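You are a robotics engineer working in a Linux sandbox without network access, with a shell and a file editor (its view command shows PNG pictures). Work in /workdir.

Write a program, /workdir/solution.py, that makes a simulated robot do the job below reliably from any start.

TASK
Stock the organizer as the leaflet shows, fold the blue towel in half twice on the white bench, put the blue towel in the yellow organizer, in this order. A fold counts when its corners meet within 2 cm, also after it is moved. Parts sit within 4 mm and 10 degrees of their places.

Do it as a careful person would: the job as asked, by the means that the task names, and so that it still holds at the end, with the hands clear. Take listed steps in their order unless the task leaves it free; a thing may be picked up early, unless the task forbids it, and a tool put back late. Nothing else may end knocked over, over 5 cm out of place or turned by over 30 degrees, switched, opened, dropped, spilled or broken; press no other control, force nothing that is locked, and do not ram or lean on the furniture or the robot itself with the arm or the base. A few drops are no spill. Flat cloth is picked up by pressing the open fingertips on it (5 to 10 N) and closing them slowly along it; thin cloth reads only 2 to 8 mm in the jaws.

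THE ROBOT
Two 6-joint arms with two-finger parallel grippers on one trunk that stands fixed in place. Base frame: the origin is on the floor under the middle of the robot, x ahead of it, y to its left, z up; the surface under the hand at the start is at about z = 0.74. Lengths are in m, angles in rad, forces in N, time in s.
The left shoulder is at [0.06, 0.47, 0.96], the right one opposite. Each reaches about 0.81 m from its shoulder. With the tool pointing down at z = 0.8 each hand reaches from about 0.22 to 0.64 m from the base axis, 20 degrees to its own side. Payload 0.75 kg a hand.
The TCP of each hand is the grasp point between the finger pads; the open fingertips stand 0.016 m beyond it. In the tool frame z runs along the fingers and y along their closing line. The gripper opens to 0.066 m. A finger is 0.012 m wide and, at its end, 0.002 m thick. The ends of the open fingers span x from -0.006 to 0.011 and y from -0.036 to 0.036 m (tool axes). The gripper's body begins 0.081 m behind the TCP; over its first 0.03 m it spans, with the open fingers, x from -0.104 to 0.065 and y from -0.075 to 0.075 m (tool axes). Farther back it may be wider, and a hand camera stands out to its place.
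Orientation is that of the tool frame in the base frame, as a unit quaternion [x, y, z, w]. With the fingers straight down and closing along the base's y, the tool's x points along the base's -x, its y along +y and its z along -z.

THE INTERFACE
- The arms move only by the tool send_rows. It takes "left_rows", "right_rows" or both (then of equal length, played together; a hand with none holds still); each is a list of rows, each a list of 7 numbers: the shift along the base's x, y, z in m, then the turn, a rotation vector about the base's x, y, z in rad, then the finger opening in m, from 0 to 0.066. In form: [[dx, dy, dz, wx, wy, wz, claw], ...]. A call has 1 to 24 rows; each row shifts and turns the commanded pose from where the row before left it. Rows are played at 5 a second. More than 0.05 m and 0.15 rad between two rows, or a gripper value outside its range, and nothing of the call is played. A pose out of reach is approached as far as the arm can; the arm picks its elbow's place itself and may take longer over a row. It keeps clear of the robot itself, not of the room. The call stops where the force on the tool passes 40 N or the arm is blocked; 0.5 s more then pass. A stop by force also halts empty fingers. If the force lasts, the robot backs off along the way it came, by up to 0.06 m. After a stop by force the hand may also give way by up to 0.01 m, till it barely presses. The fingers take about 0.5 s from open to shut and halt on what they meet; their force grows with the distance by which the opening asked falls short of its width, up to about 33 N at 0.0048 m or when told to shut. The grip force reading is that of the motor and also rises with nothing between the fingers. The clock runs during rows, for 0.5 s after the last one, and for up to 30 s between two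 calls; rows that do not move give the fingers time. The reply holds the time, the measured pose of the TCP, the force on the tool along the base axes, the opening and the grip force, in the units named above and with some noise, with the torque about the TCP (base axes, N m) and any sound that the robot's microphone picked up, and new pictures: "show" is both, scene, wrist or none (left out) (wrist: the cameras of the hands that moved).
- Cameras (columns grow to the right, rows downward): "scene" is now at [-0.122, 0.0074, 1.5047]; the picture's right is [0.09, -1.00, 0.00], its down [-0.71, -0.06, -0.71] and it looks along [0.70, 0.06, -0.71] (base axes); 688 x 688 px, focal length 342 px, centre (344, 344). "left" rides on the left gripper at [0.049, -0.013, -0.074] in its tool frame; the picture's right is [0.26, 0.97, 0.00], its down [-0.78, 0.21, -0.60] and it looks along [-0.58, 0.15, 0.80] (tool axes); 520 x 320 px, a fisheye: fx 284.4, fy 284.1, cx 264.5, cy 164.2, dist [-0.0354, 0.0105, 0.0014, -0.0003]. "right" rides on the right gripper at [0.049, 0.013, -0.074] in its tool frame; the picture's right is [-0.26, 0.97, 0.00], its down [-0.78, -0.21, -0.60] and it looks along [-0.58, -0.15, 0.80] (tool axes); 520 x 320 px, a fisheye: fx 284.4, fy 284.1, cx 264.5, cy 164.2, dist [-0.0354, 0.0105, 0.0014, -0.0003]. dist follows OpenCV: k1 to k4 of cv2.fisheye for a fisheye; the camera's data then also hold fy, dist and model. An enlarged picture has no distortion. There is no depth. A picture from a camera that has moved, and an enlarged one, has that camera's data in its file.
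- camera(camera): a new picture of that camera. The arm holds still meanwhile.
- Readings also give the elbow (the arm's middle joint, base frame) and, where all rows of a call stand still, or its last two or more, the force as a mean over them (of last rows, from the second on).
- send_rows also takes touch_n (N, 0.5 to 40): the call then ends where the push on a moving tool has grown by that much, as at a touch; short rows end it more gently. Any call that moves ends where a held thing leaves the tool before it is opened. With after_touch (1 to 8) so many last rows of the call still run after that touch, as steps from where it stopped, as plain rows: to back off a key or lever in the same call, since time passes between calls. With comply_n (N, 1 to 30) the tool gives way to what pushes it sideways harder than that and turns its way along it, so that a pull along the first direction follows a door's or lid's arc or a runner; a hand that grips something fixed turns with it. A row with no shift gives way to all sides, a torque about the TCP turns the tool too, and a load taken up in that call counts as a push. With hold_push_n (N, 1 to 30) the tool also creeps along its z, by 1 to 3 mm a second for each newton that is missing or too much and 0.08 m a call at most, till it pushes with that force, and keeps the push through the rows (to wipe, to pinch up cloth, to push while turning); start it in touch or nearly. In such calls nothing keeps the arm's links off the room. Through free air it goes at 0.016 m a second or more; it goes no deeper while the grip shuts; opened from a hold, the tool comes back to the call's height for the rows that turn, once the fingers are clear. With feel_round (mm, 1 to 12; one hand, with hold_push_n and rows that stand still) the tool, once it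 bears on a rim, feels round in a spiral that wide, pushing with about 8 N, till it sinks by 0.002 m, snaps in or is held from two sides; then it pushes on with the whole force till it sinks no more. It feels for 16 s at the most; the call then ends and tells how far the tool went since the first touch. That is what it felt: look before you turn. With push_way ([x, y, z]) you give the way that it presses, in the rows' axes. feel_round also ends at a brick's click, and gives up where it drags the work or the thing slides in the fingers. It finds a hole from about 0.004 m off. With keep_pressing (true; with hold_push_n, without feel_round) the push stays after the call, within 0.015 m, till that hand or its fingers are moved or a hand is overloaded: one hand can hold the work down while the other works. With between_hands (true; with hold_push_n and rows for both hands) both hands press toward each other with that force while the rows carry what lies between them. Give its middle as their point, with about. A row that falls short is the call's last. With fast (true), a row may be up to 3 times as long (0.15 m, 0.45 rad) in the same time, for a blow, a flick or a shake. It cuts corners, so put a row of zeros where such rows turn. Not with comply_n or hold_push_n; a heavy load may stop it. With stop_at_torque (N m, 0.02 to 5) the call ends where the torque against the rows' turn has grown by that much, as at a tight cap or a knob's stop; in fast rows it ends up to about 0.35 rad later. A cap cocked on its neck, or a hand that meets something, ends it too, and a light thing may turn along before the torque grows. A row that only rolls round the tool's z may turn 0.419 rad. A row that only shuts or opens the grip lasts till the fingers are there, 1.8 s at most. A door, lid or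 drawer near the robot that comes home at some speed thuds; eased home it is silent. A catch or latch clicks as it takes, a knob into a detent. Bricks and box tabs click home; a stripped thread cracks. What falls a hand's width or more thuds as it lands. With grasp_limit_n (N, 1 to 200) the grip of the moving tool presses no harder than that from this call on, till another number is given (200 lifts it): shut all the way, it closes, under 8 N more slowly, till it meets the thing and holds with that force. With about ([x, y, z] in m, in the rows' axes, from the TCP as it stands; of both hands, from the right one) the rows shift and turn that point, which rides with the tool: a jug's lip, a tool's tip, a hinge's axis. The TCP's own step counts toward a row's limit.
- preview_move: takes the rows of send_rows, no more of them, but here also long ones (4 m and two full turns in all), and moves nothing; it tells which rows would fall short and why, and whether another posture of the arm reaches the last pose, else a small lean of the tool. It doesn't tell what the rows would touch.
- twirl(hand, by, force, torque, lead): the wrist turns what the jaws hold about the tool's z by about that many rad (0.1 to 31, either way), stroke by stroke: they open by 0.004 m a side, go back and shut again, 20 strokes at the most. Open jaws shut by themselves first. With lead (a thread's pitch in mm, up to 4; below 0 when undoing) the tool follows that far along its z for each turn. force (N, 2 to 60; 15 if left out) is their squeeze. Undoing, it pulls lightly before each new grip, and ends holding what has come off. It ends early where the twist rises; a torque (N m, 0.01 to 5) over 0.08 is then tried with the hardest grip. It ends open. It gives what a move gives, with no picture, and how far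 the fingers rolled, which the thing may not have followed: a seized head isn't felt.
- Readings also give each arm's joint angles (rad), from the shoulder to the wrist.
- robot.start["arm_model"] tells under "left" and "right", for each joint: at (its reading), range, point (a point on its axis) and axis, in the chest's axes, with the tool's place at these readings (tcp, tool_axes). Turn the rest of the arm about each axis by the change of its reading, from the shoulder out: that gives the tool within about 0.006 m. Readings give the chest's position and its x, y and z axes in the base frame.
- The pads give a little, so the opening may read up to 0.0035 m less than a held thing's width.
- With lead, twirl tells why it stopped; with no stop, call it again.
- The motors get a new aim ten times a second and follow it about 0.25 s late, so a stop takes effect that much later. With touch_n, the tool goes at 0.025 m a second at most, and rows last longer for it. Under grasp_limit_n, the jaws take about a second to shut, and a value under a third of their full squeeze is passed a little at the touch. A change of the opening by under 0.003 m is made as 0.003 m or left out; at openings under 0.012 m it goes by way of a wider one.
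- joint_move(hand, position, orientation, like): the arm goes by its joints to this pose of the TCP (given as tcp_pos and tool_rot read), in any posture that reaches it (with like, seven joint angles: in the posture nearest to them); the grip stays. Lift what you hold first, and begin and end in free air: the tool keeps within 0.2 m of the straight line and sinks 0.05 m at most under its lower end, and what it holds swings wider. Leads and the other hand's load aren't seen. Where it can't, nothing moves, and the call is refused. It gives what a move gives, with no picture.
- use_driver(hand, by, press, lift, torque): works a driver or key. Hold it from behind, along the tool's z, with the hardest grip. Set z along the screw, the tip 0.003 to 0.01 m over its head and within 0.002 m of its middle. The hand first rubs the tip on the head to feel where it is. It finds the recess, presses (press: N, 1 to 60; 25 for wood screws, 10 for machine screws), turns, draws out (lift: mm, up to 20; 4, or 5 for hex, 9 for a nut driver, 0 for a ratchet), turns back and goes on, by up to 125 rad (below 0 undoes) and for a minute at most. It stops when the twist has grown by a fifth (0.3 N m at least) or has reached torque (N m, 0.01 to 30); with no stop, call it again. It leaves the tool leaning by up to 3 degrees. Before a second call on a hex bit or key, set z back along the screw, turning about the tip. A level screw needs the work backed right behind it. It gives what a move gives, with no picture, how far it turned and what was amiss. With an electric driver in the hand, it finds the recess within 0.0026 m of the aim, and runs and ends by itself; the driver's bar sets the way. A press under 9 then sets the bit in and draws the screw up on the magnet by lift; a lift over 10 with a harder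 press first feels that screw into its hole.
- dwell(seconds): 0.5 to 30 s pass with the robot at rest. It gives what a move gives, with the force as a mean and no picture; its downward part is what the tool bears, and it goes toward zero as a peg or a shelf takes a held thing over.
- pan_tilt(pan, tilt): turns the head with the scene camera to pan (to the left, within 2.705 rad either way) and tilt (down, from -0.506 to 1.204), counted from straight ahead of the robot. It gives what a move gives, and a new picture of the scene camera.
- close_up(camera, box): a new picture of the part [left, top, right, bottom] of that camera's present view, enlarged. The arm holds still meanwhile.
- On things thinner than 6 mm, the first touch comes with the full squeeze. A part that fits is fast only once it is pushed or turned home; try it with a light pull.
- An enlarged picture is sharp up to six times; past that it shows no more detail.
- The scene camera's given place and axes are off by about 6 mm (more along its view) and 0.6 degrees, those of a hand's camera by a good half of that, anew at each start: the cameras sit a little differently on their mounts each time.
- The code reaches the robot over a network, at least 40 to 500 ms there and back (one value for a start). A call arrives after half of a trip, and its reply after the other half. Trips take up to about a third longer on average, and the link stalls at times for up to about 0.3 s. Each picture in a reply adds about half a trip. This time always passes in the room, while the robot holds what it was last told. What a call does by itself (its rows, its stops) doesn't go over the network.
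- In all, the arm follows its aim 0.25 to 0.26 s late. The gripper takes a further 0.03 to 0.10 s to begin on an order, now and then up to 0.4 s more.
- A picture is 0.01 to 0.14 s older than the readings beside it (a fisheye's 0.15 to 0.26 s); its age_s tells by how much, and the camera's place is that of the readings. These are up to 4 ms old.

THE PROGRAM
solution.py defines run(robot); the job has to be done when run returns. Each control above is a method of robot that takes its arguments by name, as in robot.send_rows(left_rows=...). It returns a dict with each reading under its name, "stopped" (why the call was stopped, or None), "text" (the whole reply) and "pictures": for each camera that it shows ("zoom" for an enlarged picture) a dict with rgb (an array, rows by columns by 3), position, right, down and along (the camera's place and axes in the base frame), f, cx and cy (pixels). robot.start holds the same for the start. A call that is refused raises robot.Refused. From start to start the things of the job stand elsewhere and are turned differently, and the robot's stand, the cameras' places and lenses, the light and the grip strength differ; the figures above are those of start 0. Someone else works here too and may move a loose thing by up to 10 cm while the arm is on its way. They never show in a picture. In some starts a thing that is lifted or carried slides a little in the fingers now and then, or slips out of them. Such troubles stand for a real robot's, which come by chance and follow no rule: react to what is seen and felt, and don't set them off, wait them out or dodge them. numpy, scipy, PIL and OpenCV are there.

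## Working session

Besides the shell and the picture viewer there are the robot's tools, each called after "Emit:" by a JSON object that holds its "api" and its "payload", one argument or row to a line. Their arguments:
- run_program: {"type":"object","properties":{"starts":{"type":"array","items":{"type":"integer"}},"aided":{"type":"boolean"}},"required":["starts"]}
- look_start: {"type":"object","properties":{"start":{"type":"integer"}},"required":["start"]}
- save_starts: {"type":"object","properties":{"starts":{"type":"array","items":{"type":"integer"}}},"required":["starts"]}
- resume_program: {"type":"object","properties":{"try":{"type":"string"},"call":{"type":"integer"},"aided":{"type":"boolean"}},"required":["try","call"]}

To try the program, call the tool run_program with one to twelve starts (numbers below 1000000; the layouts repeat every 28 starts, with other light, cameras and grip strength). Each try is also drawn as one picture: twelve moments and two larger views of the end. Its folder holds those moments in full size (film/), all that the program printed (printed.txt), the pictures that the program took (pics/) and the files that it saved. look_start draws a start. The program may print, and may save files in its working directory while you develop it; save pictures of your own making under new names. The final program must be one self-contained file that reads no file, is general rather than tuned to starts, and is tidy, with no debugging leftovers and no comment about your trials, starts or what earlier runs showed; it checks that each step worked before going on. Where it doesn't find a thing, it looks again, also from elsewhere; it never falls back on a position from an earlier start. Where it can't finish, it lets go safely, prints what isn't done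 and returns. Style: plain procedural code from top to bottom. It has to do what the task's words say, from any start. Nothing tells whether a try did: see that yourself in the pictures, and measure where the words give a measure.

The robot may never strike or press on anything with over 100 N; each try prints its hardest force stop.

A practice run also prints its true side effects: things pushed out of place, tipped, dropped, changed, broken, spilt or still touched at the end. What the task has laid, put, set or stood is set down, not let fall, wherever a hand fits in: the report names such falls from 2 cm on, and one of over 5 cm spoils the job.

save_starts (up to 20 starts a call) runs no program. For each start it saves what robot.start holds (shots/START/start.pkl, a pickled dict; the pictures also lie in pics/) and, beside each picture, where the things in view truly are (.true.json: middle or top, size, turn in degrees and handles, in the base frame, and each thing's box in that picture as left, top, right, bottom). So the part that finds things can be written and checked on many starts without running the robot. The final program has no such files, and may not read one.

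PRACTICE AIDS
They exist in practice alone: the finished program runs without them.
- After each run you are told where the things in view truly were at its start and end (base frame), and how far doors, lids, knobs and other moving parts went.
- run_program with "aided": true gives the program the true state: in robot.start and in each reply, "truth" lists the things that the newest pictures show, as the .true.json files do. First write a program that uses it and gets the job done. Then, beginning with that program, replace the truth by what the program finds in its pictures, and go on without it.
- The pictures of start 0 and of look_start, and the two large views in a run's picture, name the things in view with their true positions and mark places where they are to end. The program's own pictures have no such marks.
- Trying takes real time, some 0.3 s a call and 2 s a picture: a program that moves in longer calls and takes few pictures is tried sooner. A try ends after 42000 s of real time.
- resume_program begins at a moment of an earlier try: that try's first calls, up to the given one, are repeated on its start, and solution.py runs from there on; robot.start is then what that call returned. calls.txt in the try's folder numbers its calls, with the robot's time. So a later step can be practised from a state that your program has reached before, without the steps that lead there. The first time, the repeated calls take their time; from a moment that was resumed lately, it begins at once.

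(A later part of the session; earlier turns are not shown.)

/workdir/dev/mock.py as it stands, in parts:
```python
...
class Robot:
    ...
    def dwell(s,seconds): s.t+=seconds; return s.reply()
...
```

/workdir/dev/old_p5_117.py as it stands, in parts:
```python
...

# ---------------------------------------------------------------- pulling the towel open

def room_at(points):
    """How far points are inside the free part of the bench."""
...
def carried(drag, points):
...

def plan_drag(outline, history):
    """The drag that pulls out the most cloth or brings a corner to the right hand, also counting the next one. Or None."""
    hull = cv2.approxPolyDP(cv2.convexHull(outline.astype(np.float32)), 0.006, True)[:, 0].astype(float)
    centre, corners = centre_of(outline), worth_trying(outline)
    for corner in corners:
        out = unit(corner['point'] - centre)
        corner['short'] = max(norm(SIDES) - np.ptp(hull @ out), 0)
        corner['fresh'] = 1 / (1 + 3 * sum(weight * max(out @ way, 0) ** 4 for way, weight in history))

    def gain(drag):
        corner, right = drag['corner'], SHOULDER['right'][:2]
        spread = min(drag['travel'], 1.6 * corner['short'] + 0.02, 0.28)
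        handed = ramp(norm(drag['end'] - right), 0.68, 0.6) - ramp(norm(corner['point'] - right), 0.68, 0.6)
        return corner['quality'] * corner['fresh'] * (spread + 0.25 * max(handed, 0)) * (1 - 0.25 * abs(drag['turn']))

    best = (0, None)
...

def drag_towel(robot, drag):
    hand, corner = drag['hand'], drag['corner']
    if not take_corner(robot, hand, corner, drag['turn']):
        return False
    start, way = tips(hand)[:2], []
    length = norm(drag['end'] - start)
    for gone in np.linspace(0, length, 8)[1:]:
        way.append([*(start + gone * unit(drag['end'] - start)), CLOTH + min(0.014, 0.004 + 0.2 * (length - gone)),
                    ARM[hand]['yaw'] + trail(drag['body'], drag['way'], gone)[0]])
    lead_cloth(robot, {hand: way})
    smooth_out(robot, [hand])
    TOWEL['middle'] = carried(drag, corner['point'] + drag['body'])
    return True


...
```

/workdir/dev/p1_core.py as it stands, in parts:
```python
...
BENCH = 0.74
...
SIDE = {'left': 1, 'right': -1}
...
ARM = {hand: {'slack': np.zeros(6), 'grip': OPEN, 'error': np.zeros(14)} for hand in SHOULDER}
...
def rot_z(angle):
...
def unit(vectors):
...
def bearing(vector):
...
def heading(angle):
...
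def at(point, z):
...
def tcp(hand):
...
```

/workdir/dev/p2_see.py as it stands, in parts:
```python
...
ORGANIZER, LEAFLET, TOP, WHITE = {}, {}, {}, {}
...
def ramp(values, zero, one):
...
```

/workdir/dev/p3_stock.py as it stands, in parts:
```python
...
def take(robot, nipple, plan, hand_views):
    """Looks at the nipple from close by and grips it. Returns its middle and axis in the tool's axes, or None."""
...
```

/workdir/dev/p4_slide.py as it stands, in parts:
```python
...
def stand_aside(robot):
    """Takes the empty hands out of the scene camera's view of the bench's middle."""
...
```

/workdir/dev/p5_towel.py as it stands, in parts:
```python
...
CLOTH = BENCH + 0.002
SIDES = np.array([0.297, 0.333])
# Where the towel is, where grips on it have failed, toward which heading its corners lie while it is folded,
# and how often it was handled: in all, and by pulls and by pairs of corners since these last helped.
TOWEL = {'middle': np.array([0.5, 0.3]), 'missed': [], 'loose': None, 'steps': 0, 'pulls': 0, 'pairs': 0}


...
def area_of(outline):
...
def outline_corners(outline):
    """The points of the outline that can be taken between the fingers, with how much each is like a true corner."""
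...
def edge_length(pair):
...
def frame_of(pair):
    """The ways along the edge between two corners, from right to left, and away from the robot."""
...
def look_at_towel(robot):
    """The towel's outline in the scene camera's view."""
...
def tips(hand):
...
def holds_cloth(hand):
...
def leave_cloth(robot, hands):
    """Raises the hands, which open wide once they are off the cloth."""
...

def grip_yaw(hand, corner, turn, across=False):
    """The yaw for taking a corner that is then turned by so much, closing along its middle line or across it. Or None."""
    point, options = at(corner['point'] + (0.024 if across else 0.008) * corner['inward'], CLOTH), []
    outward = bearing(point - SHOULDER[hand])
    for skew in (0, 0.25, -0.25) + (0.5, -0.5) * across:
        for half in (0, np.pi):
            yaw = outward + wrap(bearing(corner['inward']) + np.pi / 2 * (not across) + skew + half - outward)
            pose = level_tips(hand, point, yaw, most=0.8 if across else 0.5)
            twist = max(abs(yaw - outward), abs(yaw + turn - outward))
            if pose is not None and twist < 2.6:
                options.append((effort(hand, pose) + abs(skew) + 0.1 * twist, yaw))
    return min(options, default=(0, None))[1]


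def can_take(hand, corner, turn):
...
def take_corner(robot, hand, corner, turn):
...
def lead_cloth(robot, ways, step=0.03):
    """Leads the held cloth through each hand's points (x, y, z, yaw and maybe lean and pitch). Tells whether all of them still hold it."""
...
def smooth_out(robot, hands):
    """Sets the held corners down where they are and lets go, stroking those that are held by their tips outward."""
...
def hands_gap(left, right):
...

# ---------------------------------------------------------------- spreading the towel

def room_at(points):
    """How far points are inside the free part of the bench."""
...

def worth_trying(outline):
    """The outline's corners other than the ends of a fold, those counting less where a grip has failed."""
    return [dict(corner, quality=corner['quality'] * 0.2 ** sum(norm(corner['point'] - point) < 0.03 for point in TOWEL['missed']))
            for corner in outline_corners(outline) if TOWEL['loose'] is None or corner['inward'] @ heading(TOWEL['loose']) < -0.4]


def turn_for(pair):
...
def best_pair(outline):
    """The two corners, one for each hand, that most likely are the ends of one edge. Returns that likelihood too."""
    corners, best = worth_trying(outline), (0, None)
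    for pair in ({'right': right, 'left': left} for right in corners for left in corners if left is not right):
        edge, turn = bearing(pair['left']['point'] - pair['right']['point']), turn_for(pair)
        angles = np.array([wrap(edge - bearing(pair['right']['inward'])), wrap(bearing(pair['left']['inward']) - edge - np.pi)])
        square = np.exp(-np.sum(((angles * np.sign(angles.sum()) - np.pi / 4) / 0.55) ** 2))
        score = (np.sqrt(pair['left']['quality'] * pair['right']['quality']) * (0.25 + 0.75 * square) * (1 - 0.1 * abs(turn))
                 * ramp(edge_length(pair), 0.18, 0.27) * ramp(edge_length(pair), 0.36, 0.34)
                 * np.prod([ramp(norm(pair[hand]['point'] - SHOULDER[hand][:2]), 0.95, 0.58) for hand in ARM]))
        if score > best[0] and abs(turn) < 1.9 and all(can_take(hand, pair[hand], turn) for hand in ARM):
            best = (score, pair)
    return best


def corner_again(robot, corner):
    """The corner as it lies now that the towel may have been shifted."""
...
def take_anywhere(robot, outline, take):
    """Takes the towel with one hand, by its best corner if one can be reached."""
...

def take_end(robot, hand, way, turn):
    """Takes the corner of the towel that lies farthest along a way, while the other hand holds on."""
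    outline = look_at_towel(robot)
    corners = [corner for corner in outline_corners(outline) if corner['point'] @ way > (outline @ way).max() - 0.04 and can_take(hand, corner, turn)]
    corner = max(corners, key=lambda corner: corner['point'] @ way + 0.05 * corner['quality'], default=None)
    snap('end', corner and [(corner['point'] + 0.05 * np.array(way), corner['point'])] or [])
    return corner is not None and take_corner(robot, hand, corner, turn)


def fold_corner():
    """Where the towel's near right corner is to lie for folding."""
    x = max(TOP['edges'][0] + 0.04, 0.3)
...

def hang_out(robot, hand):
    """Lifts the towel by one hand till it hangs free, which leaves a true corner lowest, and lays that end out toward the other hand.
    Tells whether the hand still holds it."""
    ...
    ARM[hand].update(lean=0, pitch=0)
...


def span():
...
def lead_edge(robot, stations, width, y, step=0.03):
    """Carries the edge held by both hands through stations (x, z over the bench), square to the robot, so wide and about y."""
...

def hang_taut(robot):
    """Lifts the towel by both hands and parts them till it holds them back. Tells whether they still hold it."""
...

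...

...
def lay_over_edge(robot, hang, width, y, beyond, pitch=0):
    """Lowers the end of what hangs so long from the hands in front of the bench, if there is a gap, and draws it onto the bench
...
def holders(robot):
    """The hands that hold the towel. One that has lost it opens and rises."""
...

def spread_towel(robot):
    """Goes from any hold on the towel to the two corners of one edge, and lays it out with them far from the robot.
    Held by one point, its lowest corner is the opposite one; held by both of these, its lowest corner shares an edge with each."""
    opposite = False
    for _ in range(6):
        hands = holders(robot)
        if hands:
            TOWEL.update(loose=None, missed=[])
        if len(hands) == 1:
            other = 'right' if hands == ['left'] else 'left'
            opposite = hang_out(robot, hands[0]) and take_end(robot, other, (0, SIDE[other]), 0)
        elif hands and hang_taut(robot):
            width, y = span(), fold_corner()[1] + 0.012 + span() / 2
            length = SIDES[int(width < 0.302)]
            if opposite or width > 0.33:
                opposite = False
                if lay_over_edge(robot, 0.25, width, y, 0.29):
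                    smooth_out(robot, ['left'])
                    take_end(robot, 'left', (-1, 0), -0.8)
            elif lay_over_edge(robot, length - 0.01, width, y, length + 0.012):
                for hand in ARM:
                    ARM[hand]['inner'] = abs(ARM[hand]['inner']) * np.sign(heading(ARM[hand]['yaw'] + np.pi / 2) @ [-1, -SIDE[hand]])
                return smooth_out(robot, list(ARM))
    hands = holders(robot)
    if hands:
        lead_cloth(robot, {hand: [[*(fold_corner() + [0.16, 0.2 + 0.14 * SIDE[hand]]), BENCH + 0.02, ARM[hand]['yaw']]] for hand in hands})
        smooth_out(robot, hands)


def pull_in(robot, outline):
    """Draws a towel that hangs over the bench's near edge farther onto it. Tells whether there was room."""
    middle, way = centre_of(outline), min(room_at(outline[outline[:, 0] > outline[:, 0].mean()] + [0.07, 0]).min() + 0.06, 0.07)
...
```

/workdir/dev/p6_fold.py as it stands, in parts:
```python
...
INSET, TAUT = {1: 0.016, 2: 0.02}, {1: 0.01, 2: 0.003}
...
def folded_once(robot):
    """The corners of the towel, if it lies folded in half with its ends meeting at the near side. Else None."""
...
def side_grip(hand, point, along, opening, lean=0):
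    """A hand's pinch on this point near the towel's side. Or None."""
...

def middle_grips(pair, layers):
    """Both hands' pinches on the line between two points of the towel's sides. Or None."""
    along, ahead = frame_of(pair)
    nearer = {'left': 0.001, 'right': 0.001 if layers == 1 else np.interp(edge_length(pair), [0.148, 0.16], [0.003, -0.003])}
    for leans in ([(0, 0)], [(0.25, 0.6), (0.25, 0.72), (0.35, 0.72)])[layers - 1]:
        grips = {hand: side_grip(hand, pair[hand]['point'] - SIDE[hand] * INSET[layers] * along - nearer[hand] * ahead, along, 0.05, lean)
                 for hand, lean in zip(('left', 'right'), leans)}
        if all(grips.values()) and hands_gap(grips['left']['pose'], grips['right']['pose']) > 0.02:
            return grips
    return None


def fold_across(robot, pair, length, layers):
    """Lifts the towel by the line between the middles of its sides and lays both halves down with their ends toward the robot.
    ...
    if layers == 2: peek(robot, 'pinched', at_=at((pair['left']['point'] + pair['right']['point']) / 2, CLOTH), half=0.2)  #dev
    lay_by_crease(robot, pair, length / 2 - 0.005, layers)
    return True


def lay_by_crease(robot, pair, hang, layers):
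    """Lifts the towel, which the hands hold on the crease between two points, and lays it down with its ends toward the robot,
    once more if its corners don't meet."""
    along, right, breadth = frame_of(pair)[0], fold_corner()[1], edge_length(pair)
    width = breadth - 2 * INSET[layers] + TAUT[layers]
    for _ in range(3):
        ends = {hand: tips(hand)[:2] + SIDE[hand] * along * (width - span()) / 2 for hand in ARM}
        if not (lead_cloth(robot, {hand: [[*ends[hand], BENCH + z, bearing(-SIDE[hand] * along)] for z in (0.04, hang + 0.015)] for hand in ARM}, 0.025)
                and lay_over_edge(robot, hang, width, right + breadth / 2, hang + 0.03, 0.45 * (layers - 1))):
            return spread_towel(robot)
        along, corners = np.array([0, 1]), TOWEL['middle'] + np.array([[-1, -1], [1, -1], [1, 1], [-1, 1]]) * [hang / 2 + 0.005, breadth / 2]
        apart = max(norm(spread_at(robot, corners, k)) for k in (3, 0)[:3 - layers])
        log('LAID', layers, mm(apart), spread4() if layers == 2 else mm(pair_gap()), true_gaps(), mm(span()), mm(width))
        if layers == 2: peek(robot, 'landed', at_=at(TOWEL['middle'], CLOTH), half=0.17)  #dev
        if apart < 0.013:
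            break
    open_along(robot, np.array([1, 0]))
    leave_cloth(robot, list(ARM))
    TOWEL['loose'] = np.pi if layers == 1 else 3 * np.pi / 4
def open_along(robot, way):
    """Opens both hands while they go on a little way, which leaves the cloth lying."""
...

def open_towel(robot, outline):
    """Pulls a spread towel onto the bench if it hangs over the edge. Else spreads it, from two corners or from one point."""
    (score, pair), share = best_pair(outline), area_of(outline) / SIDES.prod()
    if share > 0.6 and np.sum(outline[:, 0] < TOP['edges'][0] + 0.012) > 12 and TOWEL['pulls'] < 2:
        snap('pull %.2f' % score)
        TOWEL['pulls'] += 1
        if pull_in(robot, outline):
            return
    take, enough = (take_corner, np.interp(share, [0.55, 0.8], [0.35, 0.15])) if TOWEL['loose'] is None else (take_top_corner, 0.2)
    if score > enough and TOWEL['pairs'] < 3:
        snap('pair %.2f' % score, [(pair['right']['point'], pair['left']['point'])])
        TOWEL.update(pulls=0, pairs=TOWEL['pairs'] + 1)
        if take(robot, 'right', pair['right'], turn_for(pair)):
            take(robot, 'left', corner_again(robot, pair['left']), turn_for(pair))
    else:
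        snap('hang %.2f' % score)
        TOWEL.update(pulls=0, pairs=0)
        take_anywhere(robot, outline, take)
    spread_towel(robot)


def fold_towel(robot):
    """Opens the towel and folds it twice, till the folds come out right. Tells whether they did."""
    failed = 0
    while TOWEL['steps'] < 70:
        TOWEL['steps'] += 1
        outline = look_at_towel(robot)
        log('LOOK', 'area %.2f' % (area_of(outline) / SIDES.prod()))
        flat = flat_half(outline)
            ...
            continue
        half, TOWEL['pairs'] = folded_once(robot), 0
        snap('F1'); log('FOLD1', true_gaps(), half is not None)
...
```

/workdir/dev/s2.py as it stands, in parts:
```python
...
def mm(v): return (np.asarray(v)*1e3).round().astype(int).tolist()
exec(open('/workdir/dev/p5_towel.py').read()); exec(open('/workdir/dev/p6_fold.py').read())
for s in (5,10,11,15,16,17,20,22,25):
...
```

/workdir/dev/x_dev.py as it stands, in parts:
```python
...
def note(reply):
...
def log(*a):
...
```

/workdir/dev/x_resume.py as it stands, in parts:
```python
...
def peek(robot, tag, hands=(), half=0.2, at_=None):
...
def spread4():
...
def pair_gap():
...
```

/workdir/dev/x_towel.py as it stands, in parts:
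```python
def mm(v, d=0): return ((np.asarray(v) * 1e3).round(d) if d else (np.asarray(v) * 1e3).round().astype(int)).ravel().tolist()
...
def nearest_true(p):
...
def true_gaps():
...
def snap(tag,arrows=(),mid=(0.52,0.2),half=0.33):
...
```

```bash
cd /workdir; cp dev/p5_towel.py dev/old_p5_118.py; cp dev/p6_fold.py dev/old_p6_118.py
python3 - <<'E'
import re
p5=open('dev/p5_towel.py').read(); old=open('dev/old_p5_117.py').read()
def fn(src,name):
    m=re.search(r'^def %s\(.*?(?=^def |^# ----|\Z)'%name,src,re.S|re.M); return m.group(0).rstrip()+'\n\n\n'
def put(src,name,text): return src.replace(fn(src,name).rstrip(),text.strip())
drag=''.join(fn(old,n) for n in 'within_reach trail possible_drags carried plan_drag drag_towel'.split())
drag=drag.replace('def plan_drag(outline, history):','def plan_drag(outline):').replace('for way, weight in history))',"for way, weight in TOWEL['drags']))")
drag=drag.replace('''def drag_towel(robot, drag):
    hand, corner = drag['hand'], drag['corner']
    if not take_corner(robot, hand, corner, drag['turn']):
        return False
''','''def drag_towel(robot, drag):
    """Drags the towel low over the bench by a corner, which pulls out what is tucked under."""
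    hand, corner = drag['hand'], drag['corner']
    if not take_corner(robot, hand, corner, drag['turn']):
        return
''').replace('''    TOWEL['middle'] = carried(drag, corner['point'] + drag['body'])
    return True
''','''    TOWEL.update(middle=carried(drag, corner['point'] + drag['body']), missed=[],
                 drags=[(rot_z(drag['turn'])[:2, :2] @ way, 0.6 * weight) for way, weight in TOWEL['drags'] + [(-unit(drag['body']), 1.6)]])
''')
head='# ---------------------------------------------------------------- spreading the towel\n\n'
a,b=fn(p5,'room_at'),fn(p5,'worth_trying')
p5=p5.replace(head+a+b,'# ---------------------------------------------------------------- pulling the towel open\n\n'+a+b+drag+head)
p5=put(p5,'take_end','''
def take_end(robot, hand, way, turn):
    """Takes the corner of the towel that lies farthest along a way, while the other hand holds on. Returns where the towel ends."""
    outline = look_at_towel(robot)
    end = outline[np.argmax(outline @ way)]
    corners = [corner for corner in outline_corners(outline) if (end - corner['point']) @ way < 0.04 and can_take(hand, corner, turn)]
    snap('end', [(end + 0.05 * way, end)])
    if corners:
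        take_corner(robot, hand, max(corners, key=lambda corner: corner['point'] @ way + 0.04 * corner['quality']), turn)
    return end
''')
p5=put(p5,'hang_out','''
def hang_out(robot, hand, x, y):
    """Lifts the towel by one hand till it hangs free over a place, which leaves a true corner lowest,
    and lays that end out toward the other hand. Tells whether the hand still holds it."""
    start, yaw = tips(hand), ARM[hand]['yaw']
    end = -0.5 * SIDE[hand] + np.clip(yaw + 0.5 * SIDE[hand], -1.2, 1.2)
    ARM[hand].update(lean=0, pitch=0)
    stand_aside(robot)
    lead_cloth(robot, {hand: [[*start[:2], max(start[2], BENCH + 0.12), yaw], [x, max(start[1], y - 0.1), BENCH + 0.35, end],
                              [x, y, BENCH + 0.46, end]]}, 0.04)
    note(robot.dwell(seconds=1))
    TOWEL['middle'] = np.array([x + 0.05, y + 0.1 * SIDE[hand]])
    return lead_cloth(robot, {hand: [[x, y + SIDE[hand] * out, BENCH + z, end] for out, z in ((0.045, 0.39), (0.17, 0.24), (0.2, 0.2))]})
''')
p5=put(p5,'hang_taut','''
def hang_taut(robot, widest):
    """Lifts the towel by both hands and parts them till it holds them back. Tells whether they still hold it."""
    def part(step):
        before = span()
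        lead_cloth(robot, {'left': [[*(tips('left') + [0, step, 0]), ARM['left']['yaw']]]}, 0.008)
        log('     part', mm(span()), mm(span() - before))
        return span() - before

    (near, right), width, gains = fold_corner(), np.clip(span() - 0.01, 0.2, 0.29), [0.015]
    level = max(BENCH + 0.08, *(tips(hand)[2] for hand in ARM))
    if (lead_cloth(robot, {hand: [[*tips(hand)[:2], level, ARM[hand]['yaw']]] for hand in ARM})
            and lead_edge(robot, [(near, 0.33)], width, right + 0.012 + width / 2, 0.04)):
        while span() < widest and np.mean(gains[-2:]) > 0.0122:
            gains.append(part(0.015))
        part(-0.006)
    log('   taut', mm(span()), [ARM[hand]['width'] for hand in ARM], *[nearest_true(tips(hand)) for hand in ARM])
    return all(map(holds_cloth, ARM))
''')
p5=put(p5,'spread_towel','''
def spread_towel(robot):
    """Goes from any hold on the towel to the two corners of one edge, and lays it out with them far from the robot.
    Held by one point, its lowest corner is the opposite one; held by both of these, its lowest corner shares an edge with each."""
    opposite, shift = False, np.zeros(2)
    for _ in range(6):
        hands = holders(robot)
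        if hands:
            TOWEL.update(loose=None, missed=[], drags=[], fresh=False)
        if len(hands) == 1:
            other, opposite = 'right' if hands == ['left'] else 'left', True
            place = fold_corner() + [0.06, 0.08 + 0.04 * SIDE[other]]
            if hang_out(robot, hands[0], *(place + shift)):
                end = take_end(robot, other, heading(SIDE[other] * np.pi / 2), 0)
                shift = np.clip(shift + place - end, -0.08, 0.04) * (not holds_cloth(other))
        elif hands and hang_taut(robot, 0.38 if opposite else 0.312):
            width, y, opposite = span(), fold_corner()[1] + 0.012 + span() / 2, False
            length = SIDES[int(width < 0.29)]
            if width > 0.328:
                if lay_over_edge(robot, 0.25, width, y, 0.29):
                    smooth_out(robot, ['left'])
                    take_end(robot, 'left', heading(-2.75), -0.8)
            elif lay_over_edge(robot, length - 0.01, width, y, length + 0.012):
                for hand in ARM:
                    ARM[hand]['inner'] = abs(ARM[hand]['inner']) * np.sign(heading(ARM[hand]['yaw'] + np.pi / 2) @ [-1, -SIDE[hand]])
                return smooth_out(robot, list(ARM))
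    hands = holders(robot)
    if hands:
        lead_cloth(robot, {hand: [[*(fold_corner() + [0.16, 0.2 + 0.14 * SIDE[hand]]), BENCH + 0.02, ARM[hand]['yaw']]] for hand in hands})
        smooth_out(robot, hands)
''')
p5=p5.replace("""ramp(edge_length(pair), 0.18, 0.27) * ramp(edge_length(pair), 0.36, 0.34)""","""np.interp(edge_length(pair), [0.18, 0.27, 0.305, 0.32, 0.34, 0.36], [0, 1, 1, 0.8, 0.8, 0])""")
p5=p5.replace("""            if pose is not None and twist < 2.6:
""","""            if pose is not None and twist < 2.6 and clear_of_other(hand, pose):
""")
p5=p5.replace("def grip_yaw(",'''def clear_of_other(hand, pose):
    return all(hands_gap(pose, tcp(other)) > 0.015 for other in ARM if other != hand and holds_cloth(other))


def grip_yaw(''')
p5=p5.replace("""# Where the towel is, where grips on it have failed, toward which heading its corners lie while it is folded,
# and how often it was handled: in all, and by pulls and by pairs of corners since these last helped.
TOWEL = {'middle': np.array([0.5, 0.3]), 'missed': [], 'loose': None, 'steps': 0, 'pulls': 0, 'pairs': 0}
""","""# Where the towel is, where grips on it have failed, toward which heading its corners lie while it is folded, whether it has
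# yet been lifted, which ways it was dragged, and how often it was handled: in all, and since pulls and other tries last helped.
TOWEL = {'middle': np.array([0.5, 0.3]), 'missed': [], 'loose': None, 'fresh': True, 'drags': [], 'steps': 0, 'pulls': 0, 'tries': 0}
""")
open('dev/p5_towel.py','w').write(p5)

p6=open('dev/p6_fold.py').read()
p6=put(p6,'open_towel','''
def open_towel(robot, outline):
    """Does one thing toward laying the towel flat: pulls it onto the bench, drags it by a corner, or spreads it from two corners or from one point."""
    (score, pair), share = best_pair(outline), area_of(outline) / SIDES.prod()
    if share > 0.6 and np.sum(outline[:, 0] < TOP['edges'][0] + 0.012) > 12 and TOWEL['pulls'] < 2:
        snap('pull %.2f' % score)
        TOWEL['pulls'] += 1
        if pull_in(robot, outline):
            return
    TOWEL['tries'] += 1
    folded, hopeful = TOWEL['loose'] is not None, TOWEL['tries'] < 6 + 2 * (score > 0.4)
    enough = 0.2 if folded else max(0.28 * 0.75 ** len(TOWEL['drags']) * np.interp(share, [0.55, 0.8], [1, 0.4]), 0.1)
    draggable = not folded and (TOWEL['fresh'] or share > 0.45) and len(TOWEL['drags']) < 2 + 2 * TOWEL['fresh']
    drag = plan_drag(outline) if hopeful and score < enough and draggable else None
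    if drag is not None:
        snap('drag %.2f' % score, [(drag['corner']['point'], drag['end'])])
        return drag_towel(robot, drag)
    take, TOWEL['pulls'] = take_top_corner if folded else take_corner, 0
    if hopeful and score > enough:
        snap('pair %.2f' % score, [(pair['right']['point'], pair['left']['point'])])
        if take(robot, 'right', pair['right'], turn_for(pair)) and not take(robot, 'left', corner_again(robot, pair['left']), turn_for(pair)):
            return smooth_out(robot, ['right'])
    else:
        snap('hang %.2f' % score)
        TOWEL['tries'] = 0
        take_anywhere(robot, outline, take)
    spread_towel(robot)
''')
p6=p6.replace("half, TOWEL['pairs'] = folded_once(robot), 0","half, TOWEL['tries'] = folded_once(robot), 0")
p6=put(p6,'middle_grips','''
def middle_grips(pair, layers):
    """Both hands' pinches on the line between two points of the towel's sides, leaning apart as much as they need. Or None."""
    (along, ahead), best = frame_of(pair), (0.014, None)
    nearer = {'left': 0.001, 'right': 0.001 if layers == 1 else np.interp(edge_length(pair), [0.148, 0.16], [0.003, -0.003])}
    for leans in ([(0, 0)], [(0.25, 0.6), (0.25, 0.72), (0.35, 0.72)])[layers - 1]:
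        grips = {hand: side_grip(hand, pair[hand]['point'] - SIDE[hand] * INSET[layers] * along - nearer[hand] * ahead, along, 0.05, lean)
                 for hand, lean in zip(('left', 'right'), leans)}
        gap = hands_gap(grips['left']['pose'], grips['right']['pose']) if all(grips.values()) else 0
        if best[0] < min(gap - 0.002, 0.018):
            best = (gap, grips)
    return best[1]
''')
p6=put(p6,'lay_by_crease','''
def lay_by_crease(robot, pair, hang, layers):
    """Lifts the towel, which the hands hold on the crease between two points, and lays it down with its ends toward the robot.
    Tells whether they held it to the end."""
    along, breadth = frame_of(pair)[0], edge_length(pair)
    width = breadth - 2 * INSET[layers] + TAUT[layers]
    ends = {hand: tips(hand)[:2] + SIDE[hand] * along * (width - span()) / 2 for hand in ARM}
    if not (lead_cloth(robot, {hand: [[*ends[hand], BENCH + z, bearing(-SIDE[hand] * along)] for z in (0.04, hang + 0.015)] for hand in ARM}, 0.025)
            and lay_over_edge(robot, hang, width, fold_corner()[1] + breadth / 2, hang + 0.03, 0.45 * (layers - 1))):
        spread_towel(robot)
        return False
    log('LAID', layers, '-', spread4() if layers == 2 else mm(pair_gap()), true_gaps(), mm(span()), mm(width))
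    if layers == 2: peek(robot, 'landed', at_=at(TOWEL['middle'], CLOTH), half=0.17)  #dev
    open_along(robot, np.array([1, 0]))
    leave_cloth(robot, list(ARM))
    TOWEL['loose'] = np.pi if layers == 1 else 3 * np.pi / 4
    return True
''')
p6=p6.replace("""    lay_by_crease(robot, pair, length / 2 - 0.005, layers)
    return True
""","""    return lay_by_crease(robot, pair, length / 2 - 0.005, layers)
""")
open('dev/p6_fold.py','w').write(p6)
E
grep -n "def ramp" -A4 dev/p*.py; cat dev/p2_see.py
```

```text
dev/p2_see.py:63:def ramp(values, zero, one):
dev/p2_see.py-64-    return np.clip((values - zero) / (one - zero), 0, 1)
dev/p2_see.py-65-
dev/p2_see.py-66-
dev/p2_see.py-67-def white_of(cameras):


# ---------------------------------------------------------------- the things on the bench

FLOOR, BLOCK, WALL = 0.744, 0.764, 0.77      # heights of the organizer
HALF_ORGANIZER = np.array([0.165, 0.128])    # its x runs from the labels to the tray
THREAD = 0.0129                              # the length of a nipple's threaded ends
KINDS = {'brass': {'radius': 0.0106, 'bore': 0.0077, 'row': -0.130, 'hole': 0.01165},
         'black': {'radius': 0.0132, 'bore': 0.0103, 'row': -0.077, 'hole': 0.0143}}

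# As the leaflet has it: brass in the front row, then black in the back row, each from 1.5 in at the left to 4 in.
NIPPLES = [dict(KINDS[kind], kind=kind, name=f'{1.5 + size / 2:g} in {kind} nipple', length=0.0254 * (1.5 + size / 2),
                place=np.array([KINDS[kind]['row'], 0.1 - 0.04 * size]), state='lost', middle=None, axis=UP,
                failed=[], not_at=[], moves=0)
           for kind in KINDS for size in range(6)]
HOLES = np.array([nipple['place'] for nipple in NIPPLES])
ORGANIZER, LEAFLET, TOP, WHITE = {}, {}, {}, {}


def on_organizer(local, z, pose=None):
    """Points given in the organizer's axes, for one pose (x, y, yaw) of it or many."""
    x, y, yaw = np.moveaxis(np.asarray(ORGANIZER['pose'] if pose is None else pose), -1, 0).reshape(
        (3,) + np.shape(pose)[:-1] + (1,) * (np.ndim(local) - 1))
    a, b = np.moveaxis(np.asarray(local), -1, 0)
    return np.stack(np.broadcast_arrays(x + a * np.cos(yaw) - b * np.sin(yaw), y + a * np.sin(yaw) + b * np.cos(yaw), z), -1)


def in_organizer(points):
    return (points[..., :2] - ORGANIZER['pose'][:2]) @ rot_z(ORGANIZER['pose'][2])[:2, :2]


def organizer_gap(points):
    outside = np.abs(in_organizer(points)) - HALF_ORGANIZER
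    return norm(np.maximum(outside, 0)) + np.minimum(outside.max(-1), 0)


def organizer_corners(poses=None):
    return on_organizer(HALF_ORGANIZER * [[1, 1], [-1, -1], [1, -1], [-1, 1]], BENCH, poses)[..., :2]


def at_leaflet(points):
    """How far points lie behind the leaflet's lower edge, and how far to the side of its middle."""
    behind, aside = np.moveaxis((points[..., :2] - LEAFLET['pose'][:2]) @ rot_z(LEAFLET['pose'][2])[:2, :2], -1, 0)
    return behind, np.abs(aside)


def leaflet_gap(points):
    behind, aside = at_leaflet(points)
    return np.maximum(-behind, aside - 0.21)


def ground(points):
    """The height of what a thing would rest on at these points."""
    return np.where(organizer_gap(points) > 0, BENCH, np.where(in_organizer(points)[..., 0] < -0.055, BLOCK, FLOOR))


def seat_of(nipple):
    return on_organizer(nipple['place'], FLOOR + nipple['length'] / 2)


# ---------------------------------------------------------------- reading pictures

def ramp(values, zero, one):
    return np.clip((values - zero) / (one - zero), 0, 1)


def white_of(cameras):
    colours = np.vstack([camera['rgb'][::4, ::4].reshape(-1, 3) for camera in cameras]) + 1.0
    colours = colours[np.ptp(colours, axis=1) < 0.3 * colours.max(1)]
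    return np.median(colours[colours.mean(1) > 0.5 * np.percentile(colours.mean(1), 90)], 0).astype(np.float32)


def read_view(camera, source, hidden=None):
    """Adds the picture's colours relative to the bench's, and how pale, yellow, dark and grey each pixel is."""
    colour = cv2.GaussianBlur(camera['rgb'].astype(np.float32), (0, 0), 0.8) / WHITE[source]
    light = colour.mean(2)
    warmth = (colour[..., 0] - colour[..., 2]) / (colour[..., 0] + colour[..., 2] + 0.1)
    yellow = ramp(warmth, 0.14, 0.3)
    dark = ramp(light, 0.38 - 0.03 * yellow, 0.28 - 0.06 * yellow)
    pale = ramp(light, 0.55, 0.68) * (1 - yellow) * ramp(warmth, -0.15, -0.08)
    classes = np.dstack([pale, yellow * (1 - dark), dark, np.maximum(1 - pale - dark - yellow * (1 - dark), 0)])
    seen = np.ones_like(light) if hidden is None else 1 - hidden.astype(np.float32)
    return dict(camera, colour=np.dstack([colour, seen]), classes=classes * seen[..., None])


# Cross sections of a finger: z, its least and most x, and its least and most y counted from the pad.
FINGER = np.array([(0.016, -0.004, 0.008, 0.0, 0.003), (-0.034, -0.024, 0.022, 0.006, 0.02), (-0.081, -0.026, 0.026, 0.008, 0.028)])


def finger_points(opening, side):
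    return np.array([(x, side * (opening / 2 + y), z) for z in np.linspace(0.016, -0.081, 17)
                     for x0, x1, y0, y1 in [[np.interp(-z, -FINGER[:, 0], FINGER[:, k]) for k in range(1, 5)]]
                     for x in np.linspace(x0, x1, 4) for y in (y0, y1)])


def finger_hulls(opening):
    return [points[points[:, 2] > -0.05] for points in (finger_points(opening, side) for side in (-1, 1))]


def hand_look(robot, hand):
    return read_view(hand_view(robot, hand), hand, covered(ARM[hand]['camera'], finger_hulls(ARM[hand]['width']), 2))


def blanked(view, clouds):
    seen = 1 - covered(view, clouds)[..., None]
    return dict(view, colour=view['colour'] * seen, classes=view['classes'] * seen)


def bench_only(view):
    """The view with the leaflet and what lies beyond the bench faded out, and the organizer's bright faces counting as pale."""
    places = on_level(view['pos'], rays(view, np.stack(np.meshgrid(*map(np.arange, view['rgb'].shape[1::-1])), -1)))
    behind, aside = at_leaflet(places)
    beyond = (bench_margin(places) < -0.003) | ((behind > 0) & (aside < 0.215 + 0.6 * behind))
    bright = view['classes'][..., 1] * ramp(view['colour'][..., 0], 0.8, 0.95) * (organizer_gap(places) < 0.03)
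    classes = view['classes'] + bright[..., None] * np.float32([1, -1, 0, 0])
    return dict(view, classes=np.where(beyond[..., None], view['colour'][..., 3:] * np.float32([0.2, 0, 0, 0]), classes))


def scene_look(robot, middle, half):
    return read_view(scene_zoom(robot, at(middle, BENCH + 0.02), half), 'scene')


def climb(score, start, steps, rounds=4):
    """Goes uphill on a function that scores many parameter rows at once, with ever shorter steps."""
    moves = np.array(np.meshgrid(*[[0, -1, 1]] * len(start))).reshape(len(start), -1).T
    best, steps = np.array(start, float), np.array(steps, float)
    for _ in range(rounds):
        for _ in range(8):
            scores = score(best + moves * steps)
            best = best + moves[np.argmax(scores)] * steps
            if np.argmax(scores) == 0:
                break
        steps = steps / 2
    return best, scores.max()


def edge_strength(view, points, outward):
    """The change in colour across contours, and whether both of their sides are in sight."""
    inside, outside = (sample(view, points + way * outward, view['colour']) for way in (-1, 1))
    return (outside - inside)[..., :3], np.minimum(inside[..., 3], outside[..., 3]) > 0.99


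# ---------------------------------------------------------------- finding the bench, the organizer and the leaflet

def find_bench(views):
    """Finds the near, left and right edges of the bench's top, each as a point and the way inward from it."""
    grid = level_grid((0.55, 0.1), 0.9, 0.004)[115:-170]
    pale = np.max([sample(view, grid, view['classes'])[..., 0] for view in views], axis=0) > 0.5
    _, labels, stats, _ = cv2.connectedComponentsWithStats(cv2.morphologyEx(pale.astype(np.uint8), cv2.MORPH_OPEN, np.ones((5, 5))))
    points = grid[np.isin(labels, 1 + np.flatnonzero(stats[1:, 4] > 2000)), :2]
    yaw = min(np.radians(np.arange(-10, 10.1, 0.25)),
              key=lambda yaw: np.mean(points @ heading(yaw)) - np.percentile(points @ heading(yaw), 0.3))
    TOP['inward'] = np.array([heading(yaw), heading(yaw + np.pi / 2), heading(yaw - np.pi / 2)])
    TOP['edges'] = np.percentile(points @ TOP['inward'].T, 0.1, axis=0)


def bench_margin(points):
    return (points[..., :2] @ TOP['inward'].T - TOP['edges']).min(-1)


def organizer_pattern(local):
    holes = np.min([norm(local - nipple['place']) - nipple['hole'] for nipple in NIPPLES], axis=0)
    outside = (np.abs(local) - HALF_ORGANIZER).max(-1)
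    return np.select([holes < 0, outside < 0, outside < 0.024], [-3.0, 1.0, -1.5], 0.0).astype(np.float32)


def organizer_likeness(view, points):
    classes, colour = sample(view, points, view['classes']), sample(view, points, view['colour'])
    return classes[..., 1] * (2 * ramp(colour[..., 0], 0.75, 0.95) - 1) - classes[..., 0]


def fit_holes(view, pose, turn):
    """Lays the holes' rims on their edges in a picture. Returns the organizer's pose and the rims' contrast."""
    ways = heading(np.linspace(0, 2 * np.pi, 24, endpoint=False)).T
    rims = np.vstack([nipple['place'] + nipple['hole'] * ways for nipple in NIPPLES])
    outward = on_organizer(0.0008 * np.tile(ways, (len(NIPPLES), 1)), 0, (0, 0, pose[2]))

    def poses(rows):
        yaw = pose[2] + rows[:, 2]
        return np.column_stack([pose[:2] + rows[:, :2] + 0.1 * (heading(yaw).T - heading(pose[2])), yaw])

    def score(rows):
        change, seen = edge_strength(view, on_organizer(rims, BLOCK, poses(rows)), outward)
        return (np.clip(change[..., 0], -0.2, 0.7) * seen).sum(1) / max(seen[0].sum(), 24)

    best, contrast = max((climb(score, [x, y, 0], [0.0015, 0.0015, turn], 5) for x in (-0.002, 0.002) for y in (-0.002, 0.002)),
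                         key=lambda fit: fit[1])
    return poses(best[None])[0], contrast


def fit_block(views, nipple):
    """Measures the holes' rims from close by. Returns the mouth of the nipple's hole and the organizer's pose, or None."""
    pose, contrast = fit_holes(views[0], ORGANIZER['pose'], 0)
    if contrast < 0.05 or norm(pose - ORGANIZER['pose']) > 0.015:
        return None
    ways = heading(np.linspace(0, 2 * np.pi, 32, endpoint=False)).T
    mouth, empty = on_organizer(nipple['place'], BLOCK, pose), [other for other in NIPPLES if other['state'] != 'seated']
    rims = on_organizer(np.vstack([other['place'] + other['hole'] * ways for other in empty] * len(views)), BLOCK, pose) - mouth
    outward = on_organizer(np.tile(ways, (len(empty) * len(views), 1)), 0, (0, 0, pose[2]))
    eyes = np.repeat([view['pos'] for view in views], len(rims) // len(views), axis=0)
    usual, across = np.array([0.003, 0.003, 0.002, 0.008, 0.008, 0.01]), np.arange(-0.003, 0.00301, 0.0001)

    def placed(x):
        return mouth + x[:3] + rims @ rot(x[3:]).T

    x = np.zeros(6)
    for _ in range(3):
        strips = np.split(placed(x)[:, None] + across[:, None] * outward[:, None], len(views))
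        colour = np.vstack([sample(view, strip, view['colour']) for view, strip in zip(views, strips)])
        rise = colour[:, 8:, 0] - colour[:, :-8, 0]
        clear = (colour[..., 3].min(1) > 0.99) & (rise.max(1) > 0.05)
        if clear.sum() < (40 if len(views) == 1 else 20):
            return None
        weights = np.maximum(rise - 0.6 * rise.max(1, keepdims=True), 1e-9)
        edges = placed(x) + (weights @ across[4:-4] / weights.sum(1))[:, None] * outward
        normals = unit(np.cross(np.cross(UP, outward), edges - eyes))
        fit = least_squares(lambda x: np.r_[((placed(x) - edges) * normals).sum(1)[clear] / 0.0002, x / usual], x,
                            loss='soft_l1', x_scale=usual)
        x = fit.x
    if np.median(np.abs(fit.fun)) > 1.5:
        return None
    yaw = pose[2] + x[5]
    return mouth + x[:3], np.r_[on_organizer(-nipple['place'], 0, np.r_[mouth[:2] + x[:2], yaw])[:2], yaw]


def find_organizer(view):
    grid = level_grid((0.5, -0.08), 0.56, 0.004, BLOCK)[25:-25]
    likeness, best = organizer_likeness(view, grid), (0, None)
    patch = level_grid((0.002, 0.002), 0.236, 0.004)[..., :2]
    for yaw in np.radians(np.arange(-180, 180, 3)):
        pattern = organizer_pattern(patch @ rot_z(yaw)[:2, :2])
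        _, score, _, (column, row) = cv2.minMaxLoc(cv2.matchTemplate(likeness, pattern, cv2.TM_CCORR))
        if score / np.abs(pattern).sum() > best[0]:
            best = score / np.abs(pattern).sum(), np.r_[grid[row, column, :2] - patch[0, 0], yaw]
    if best[0] < 0.3:
        return None
    pose, contrast = fit_holes(view, best[1], 0.012)
    return pose if contrast > 0.15 else best[1]


def find_leaflet(views):
    """Finds the shadow under the leaflet's lower edge."""
    best = (0,)
    for yaw in np.radians(np.arange(-24, 24.1, 0.5)):
        grid = (level_grid((0, 0), 0.45, 0.002)[110:-110] - BENCH * UP) @ rot_z(yaw).T + [0.72, -0.08, BENCH]
        light = np.max([sample(view, grid, view['colour'])[..., 2] for view in views], axis=0)
        step = np.clip(light[2:] - light[:-2], -0.15, 0.15) * (light[2:] > 0.6) * (light[:-2] > 0.3)
        along = cv2.blur(step, (210, 1), borderType=cv2.BORDER_CONSTANT)
        _, score, _, (column, row) = cv2.minMaxLoc(along - 0.25 * np.maximum(grid[1:-1, :, 0] - 0.7, 0))
        best = max(best, (score, *grid[row, column, :2], yaw))
    if best[0] > 0.05:
        LEAFLET['pose'] = np.array(best[1:])
    return best[0] > 0.05


# ---------------------------------------------------------------- finding nipples

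def nipple_outline(nipple, middle, axis, margin=0.0):
    frame = nipple_axes(middle + [0.3, 0.5, 0.7], middle, axis)[0]
    rings = [ring(way * nipple['length'] / 2, nipple['radius'] + margin, range(0, 360, 20)) for way in (-1, 0, 1)]
    return middle + np.vstack(rings) @ frame


def without(view, nipples):
    """The view with these nipples blanked out."""
    return blanked(view, [nipple_outline(nipple, nipple['middle'], nipple['axis'], 0.0012)
                          for nipple in nipples if nipple['state'] != 'lost'])


def nipple_axes(eye, middles, axes):
    """Each nipple's axis toward the end that faces the eye, the way across it to the eye, and the way to its side."""
    toward = unit(eye - middles)
    facing = (toward * axes).sum(-1, keepdims=True)
    axes = axes * np.where(facing < 0, -1, 1)
    front = unit(toward - np.abs(facing) * axes)
    return np.stack([axes, front, np.cross(axes, front)], -2), np.abs(facing)


def ring(along, radius, degrees):
    return [(along, radius * np.cos(angle), radius * np.sin(angle)) for angle in np.radians(degrees)]


def nipple_pattern(nipple):
    """Points on and round a nipple, how each counts when pale, yellow, dark or grey, and if it is on the end face."""
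    half, radius, brass = nipple['length'] / 2, nipple['radius'], nipple['kind'] == 'brass'
    body = (-1, 1, -0.6, -0.6) if brass else (-1, -1, 1, -0.2)
    thread = body if brass else (-0.4, -1, -0.4, 1)
    round_it = (0.7, -0.5, 0, 0.5) if brass else (0.7, 0, -0.5, 0.2)
    parts = [(ring(half, 0.7 * nipple['bore'], range(0, 360, 45)) + ring(half, 0, [0, 0]), (-1, -0.6, 1, -0.6), 1),
             (ring(half, (radius + nipple['bore']) / 2, range(0, 360, 45)), (0, 1, -0.5, 0) if brass else (-1, -1, 1, 0.3), 1),
             (ring(half, radius + 0.002, range(90, 271, 30)), round_it, 1),
             (ring(-half - 0.001, radius + 0.002, range(-60, 61, 20)), round_it, 0)]
    for along in (0.003 - half, 0.011 - half, half - 0.011, half - 0.004):
        parts.append((ring(along, radius, (-45, 0, 45)), thread, 0))
    for along in np.linspace(0.017 - half, half - 0.017, 4):
        parts.append((ring(along, radius, (-50, 0, 50)), body, 0))
    for along in np.linspace(0.003 - half, half - 0.003, 6):
        parts.append((ring(along, radius + 0.002, (-90, 90)), round_it, 0))
    return [np.array([part[k] if k else point for part in parts for point in part[0]]) for k in range(3)]


def nipple_scores(views, nipple, middles, axes):
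    """How well the nipple fits the pictures in each of these poses, from -1 to about 0.8."""
    local, worth, on_end = nipple_pattern(nipple)
    parts, total, weight = np.column_stack([worth[:, 0] <= 0, worth[:, 0] > 0]).astype(float), 0, 0
    for view in views:
        frames, facing = nipple_axes(view['pos'], middles, axes)
        classes = sample(view, middles[:, None] + local @ frames, view['classes'])
        shown = np.where(on_end, ramp(facing, 0.1, 0.5), ramp(facing, 1, 0.85))
        total = total + (shown * (classes * worth).sum(2)) @ parts
        weight = weight + (shown * classes.sum(2)) @ parts
    return total / np.maximum(weight, [25, 12]) @ [0.7, 0.3]


def nipple_edges(view, nipple, middles, axes):
    """How sharply a nipple's rims, the ends of its threads and its sides show in a picture, for each of these poses."""
    half, radius, front = nipple['length'] / 2, nipple['radius'], range(-60, 61, 10)
    arcs = np.array(ring(half, radius - 0.0004, range(0, 360, 15)) + ring(half, nipple['bore'], range(0, 360, 15))
                    + ring(half - THREAD, radius, front) + ring(THREAD - half, radius, front) + ring(-half, radius - 0.0004, front))
    sides = np.vstack([ring(along, radius, (-80, 80)) for along in np.linspace(0.002 - half, half - 0.004, 14)])
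    frames = nipple_axes(view['pos'], middles, axes)[0]
    points = middles[:, None] + np.vstack([arcs, sides]) @ frames
    tangents = np.vstack([np.cross([1, 0, 0], arcs), 0 * sides + [1, 0, 0]]) @ frames
    change, seen = edge_strength(view, points, 0.0005 * unit(np.cross(tangents, points - view['pos'])))
    return (np.sqrt(np.minimum(norm(change), 0.6)) * seen).sum(1) / np.maximum(seen.sum(1), 30)


def resting(nipple, rows):
    """The middles and axes for rows of x, y (standing, also in a hole) or x, y, heading (lying)."""
    if rows.shape[1] == 3:
        return np.column_stack([rows[:, :2], ground(rows) + nipple['radius']]), np.column_stack([heading(rows[:, 2]).T, 0 * rows[:, 2]])
    feet = np.where(norm(in_organizer(rows)[:, None] - HOLES).min(1) < 0.007, FLOOR, ground(rows))
    return np.column_stack([rows, feet + nipple['length'] / 2]), np.tile(UP, (len(rows), 1))


def row_of(nipple):
    return nipple['middle'][:2] if nipple['axis'][2] > 0.7 else np.r_[nipple['middle'][:2], bearing(nipple['axis'])]


def rest_at(nipple, row):
    middles, axes = resting(nipple, row[None])
    nipple.update(state='loose', middle=middles[0], axis=axes[0])


def fit_resting(views, nipple, row, step=0.002):
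    return climb(lambda rows: nipple_scores(views, nipple, *resting(nipple, rows)), row, [step, step, 0.08][:len(row)], 3)


def likelihood(views, nipple, rows):
    """The score of resting places, less what speaks against them."""
    missed = sum(norm(rows[:, :2] - place) < 0.025 for place in nipple['not_at'])
    return nipple_scores(views, nipple, *resting(nipple, rows)) - 0.12 * missed


def sharpness(views, nipple, row):
    """How sharply the nipple's edges show near a resting place, in the view that shows them best."""
    return max(climb(lambda rows: nipple_edges(view, nipple, *resting(nipple, rows)), row, [0.001, 0.001, 0.03][:len(row)], 2)[1]
               for view in views)


def best_place(views, nipple, lying):
    """Where on the bench or in the tray the nipple fits the pictures best: a row for resting, and its score."""
    grid = level_grid((0.55, -0.15), 0.54, 0.004)[45:-45]
    grid[..., 2] = ground(grid)
    body = np.array((-1, 1, -0.3, -0.3) if nipple['kind'] == 'brass' else (-1, -1, 0.7, 0.7), np.float32)
    bore = np.array((-1, -0.3, 1, -0.3), np.float32)
    probes = [(nipple['radius'], body)] if lying else [(nipple['length'], bore), (0.6 * nipple['length'], body), (0.01, body)]
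    votes = sum(sample(view, grid + height * UP, view['classes']) @ worth for view in views for height, worth in probes)
    votes = cv2.GaussianBlur(votes, (0, 0), 1) - cv2.blur(votes, (11, 11))
    peaks = (votes == cv2.dilate(votes, np.ones((3, 3)))) & (bench_margin(grid) > 0)
    peaks &= np.minimum(*(norm(grid - shoulder) for shoulder in SHOULDER.values())) < 0.8
    places = np.vstack([grid[peaks][np.argsort(-votes[peaks])[:70]], on_organizer(HOLES, 0)])[:, None, :2]
    if lying:
        places = places @ np.eye(2, 3) + [(*share * nipple['length'] * heading(angle), angle)
                                          for share in np.arange(-0.45, 0.46, 0.15) for angle in np.arange(0, np.pi, 0.2)]
    else:
        places = places + level_grid((0.002, 0.002), 0.004, 0.004)[..., :2].reshape(-1, 2)
    rough = likelihood(views, nipple, np.vstack(places)).reshape(places.shape[:2])
    best = (places[0, 0], 0)
    for k in np.argsort(-rough.max(1))[:30]:
        if rough[k].max() > best[1] - 0.12:
            row = fit_resting(views, nipple, places[k, np.argmax(rough[k])])[0]
            score = likelihood(views, nipple, row[None])[0]
            if score > max(best[1], 0.33):
                best = max(best, (row, score + min(sharpness(views, nipple, row) - 0.6, 0)), key=lambda fit: fit[1])
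    return best


def find_nipples(views, postures):
    """Looks for the lost nipples, taking the best fit first and blanking it out for the others."""
    views, fits = [without(view, NIPPLES) for view in views], {}
    while True:
        lost = [nipple for nipple in NIPPLES if nipple['state'] == 'lost']
        for nipple in lost:
            row, score = fits.get(nipple['name'], (None, 1))
            if row is None or likelihood(views, nipple, row[None])[0] < max(score - 0.05, 0.55):
                fits[nipple['name']] = max((best_place(views, nipple, posture == 'lying') for posture in postures),
                                           key=lambda fit: fit[1])
        nipple = max(lost, key=lambda nipple: fits[nipple['name']][1], default=None)
        if nipple is None or fits[nipple['name']][1] < 0.33:
            return
        rest_at(nipple, fits[nipple['name']][0])
        views = [without(view, [nipple]) for view in views]


def fit_closely(view, nipple):
    """Fits a resting nipple in a hand's picture. Returns its row and a score, which is over 1 if it is really there."""
    def score(rows):
        poses = resting(nipple, rows)
        return nipple_scores([view], nipple, *poses) + 2 * nipple_edges(view, nipple, *poses)

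    row = fit_resting([view], nipple, row_of(nipple))[0]
    return climb(score, row, [0.001, 0.001, 0.03][:len(row)], 4)
```

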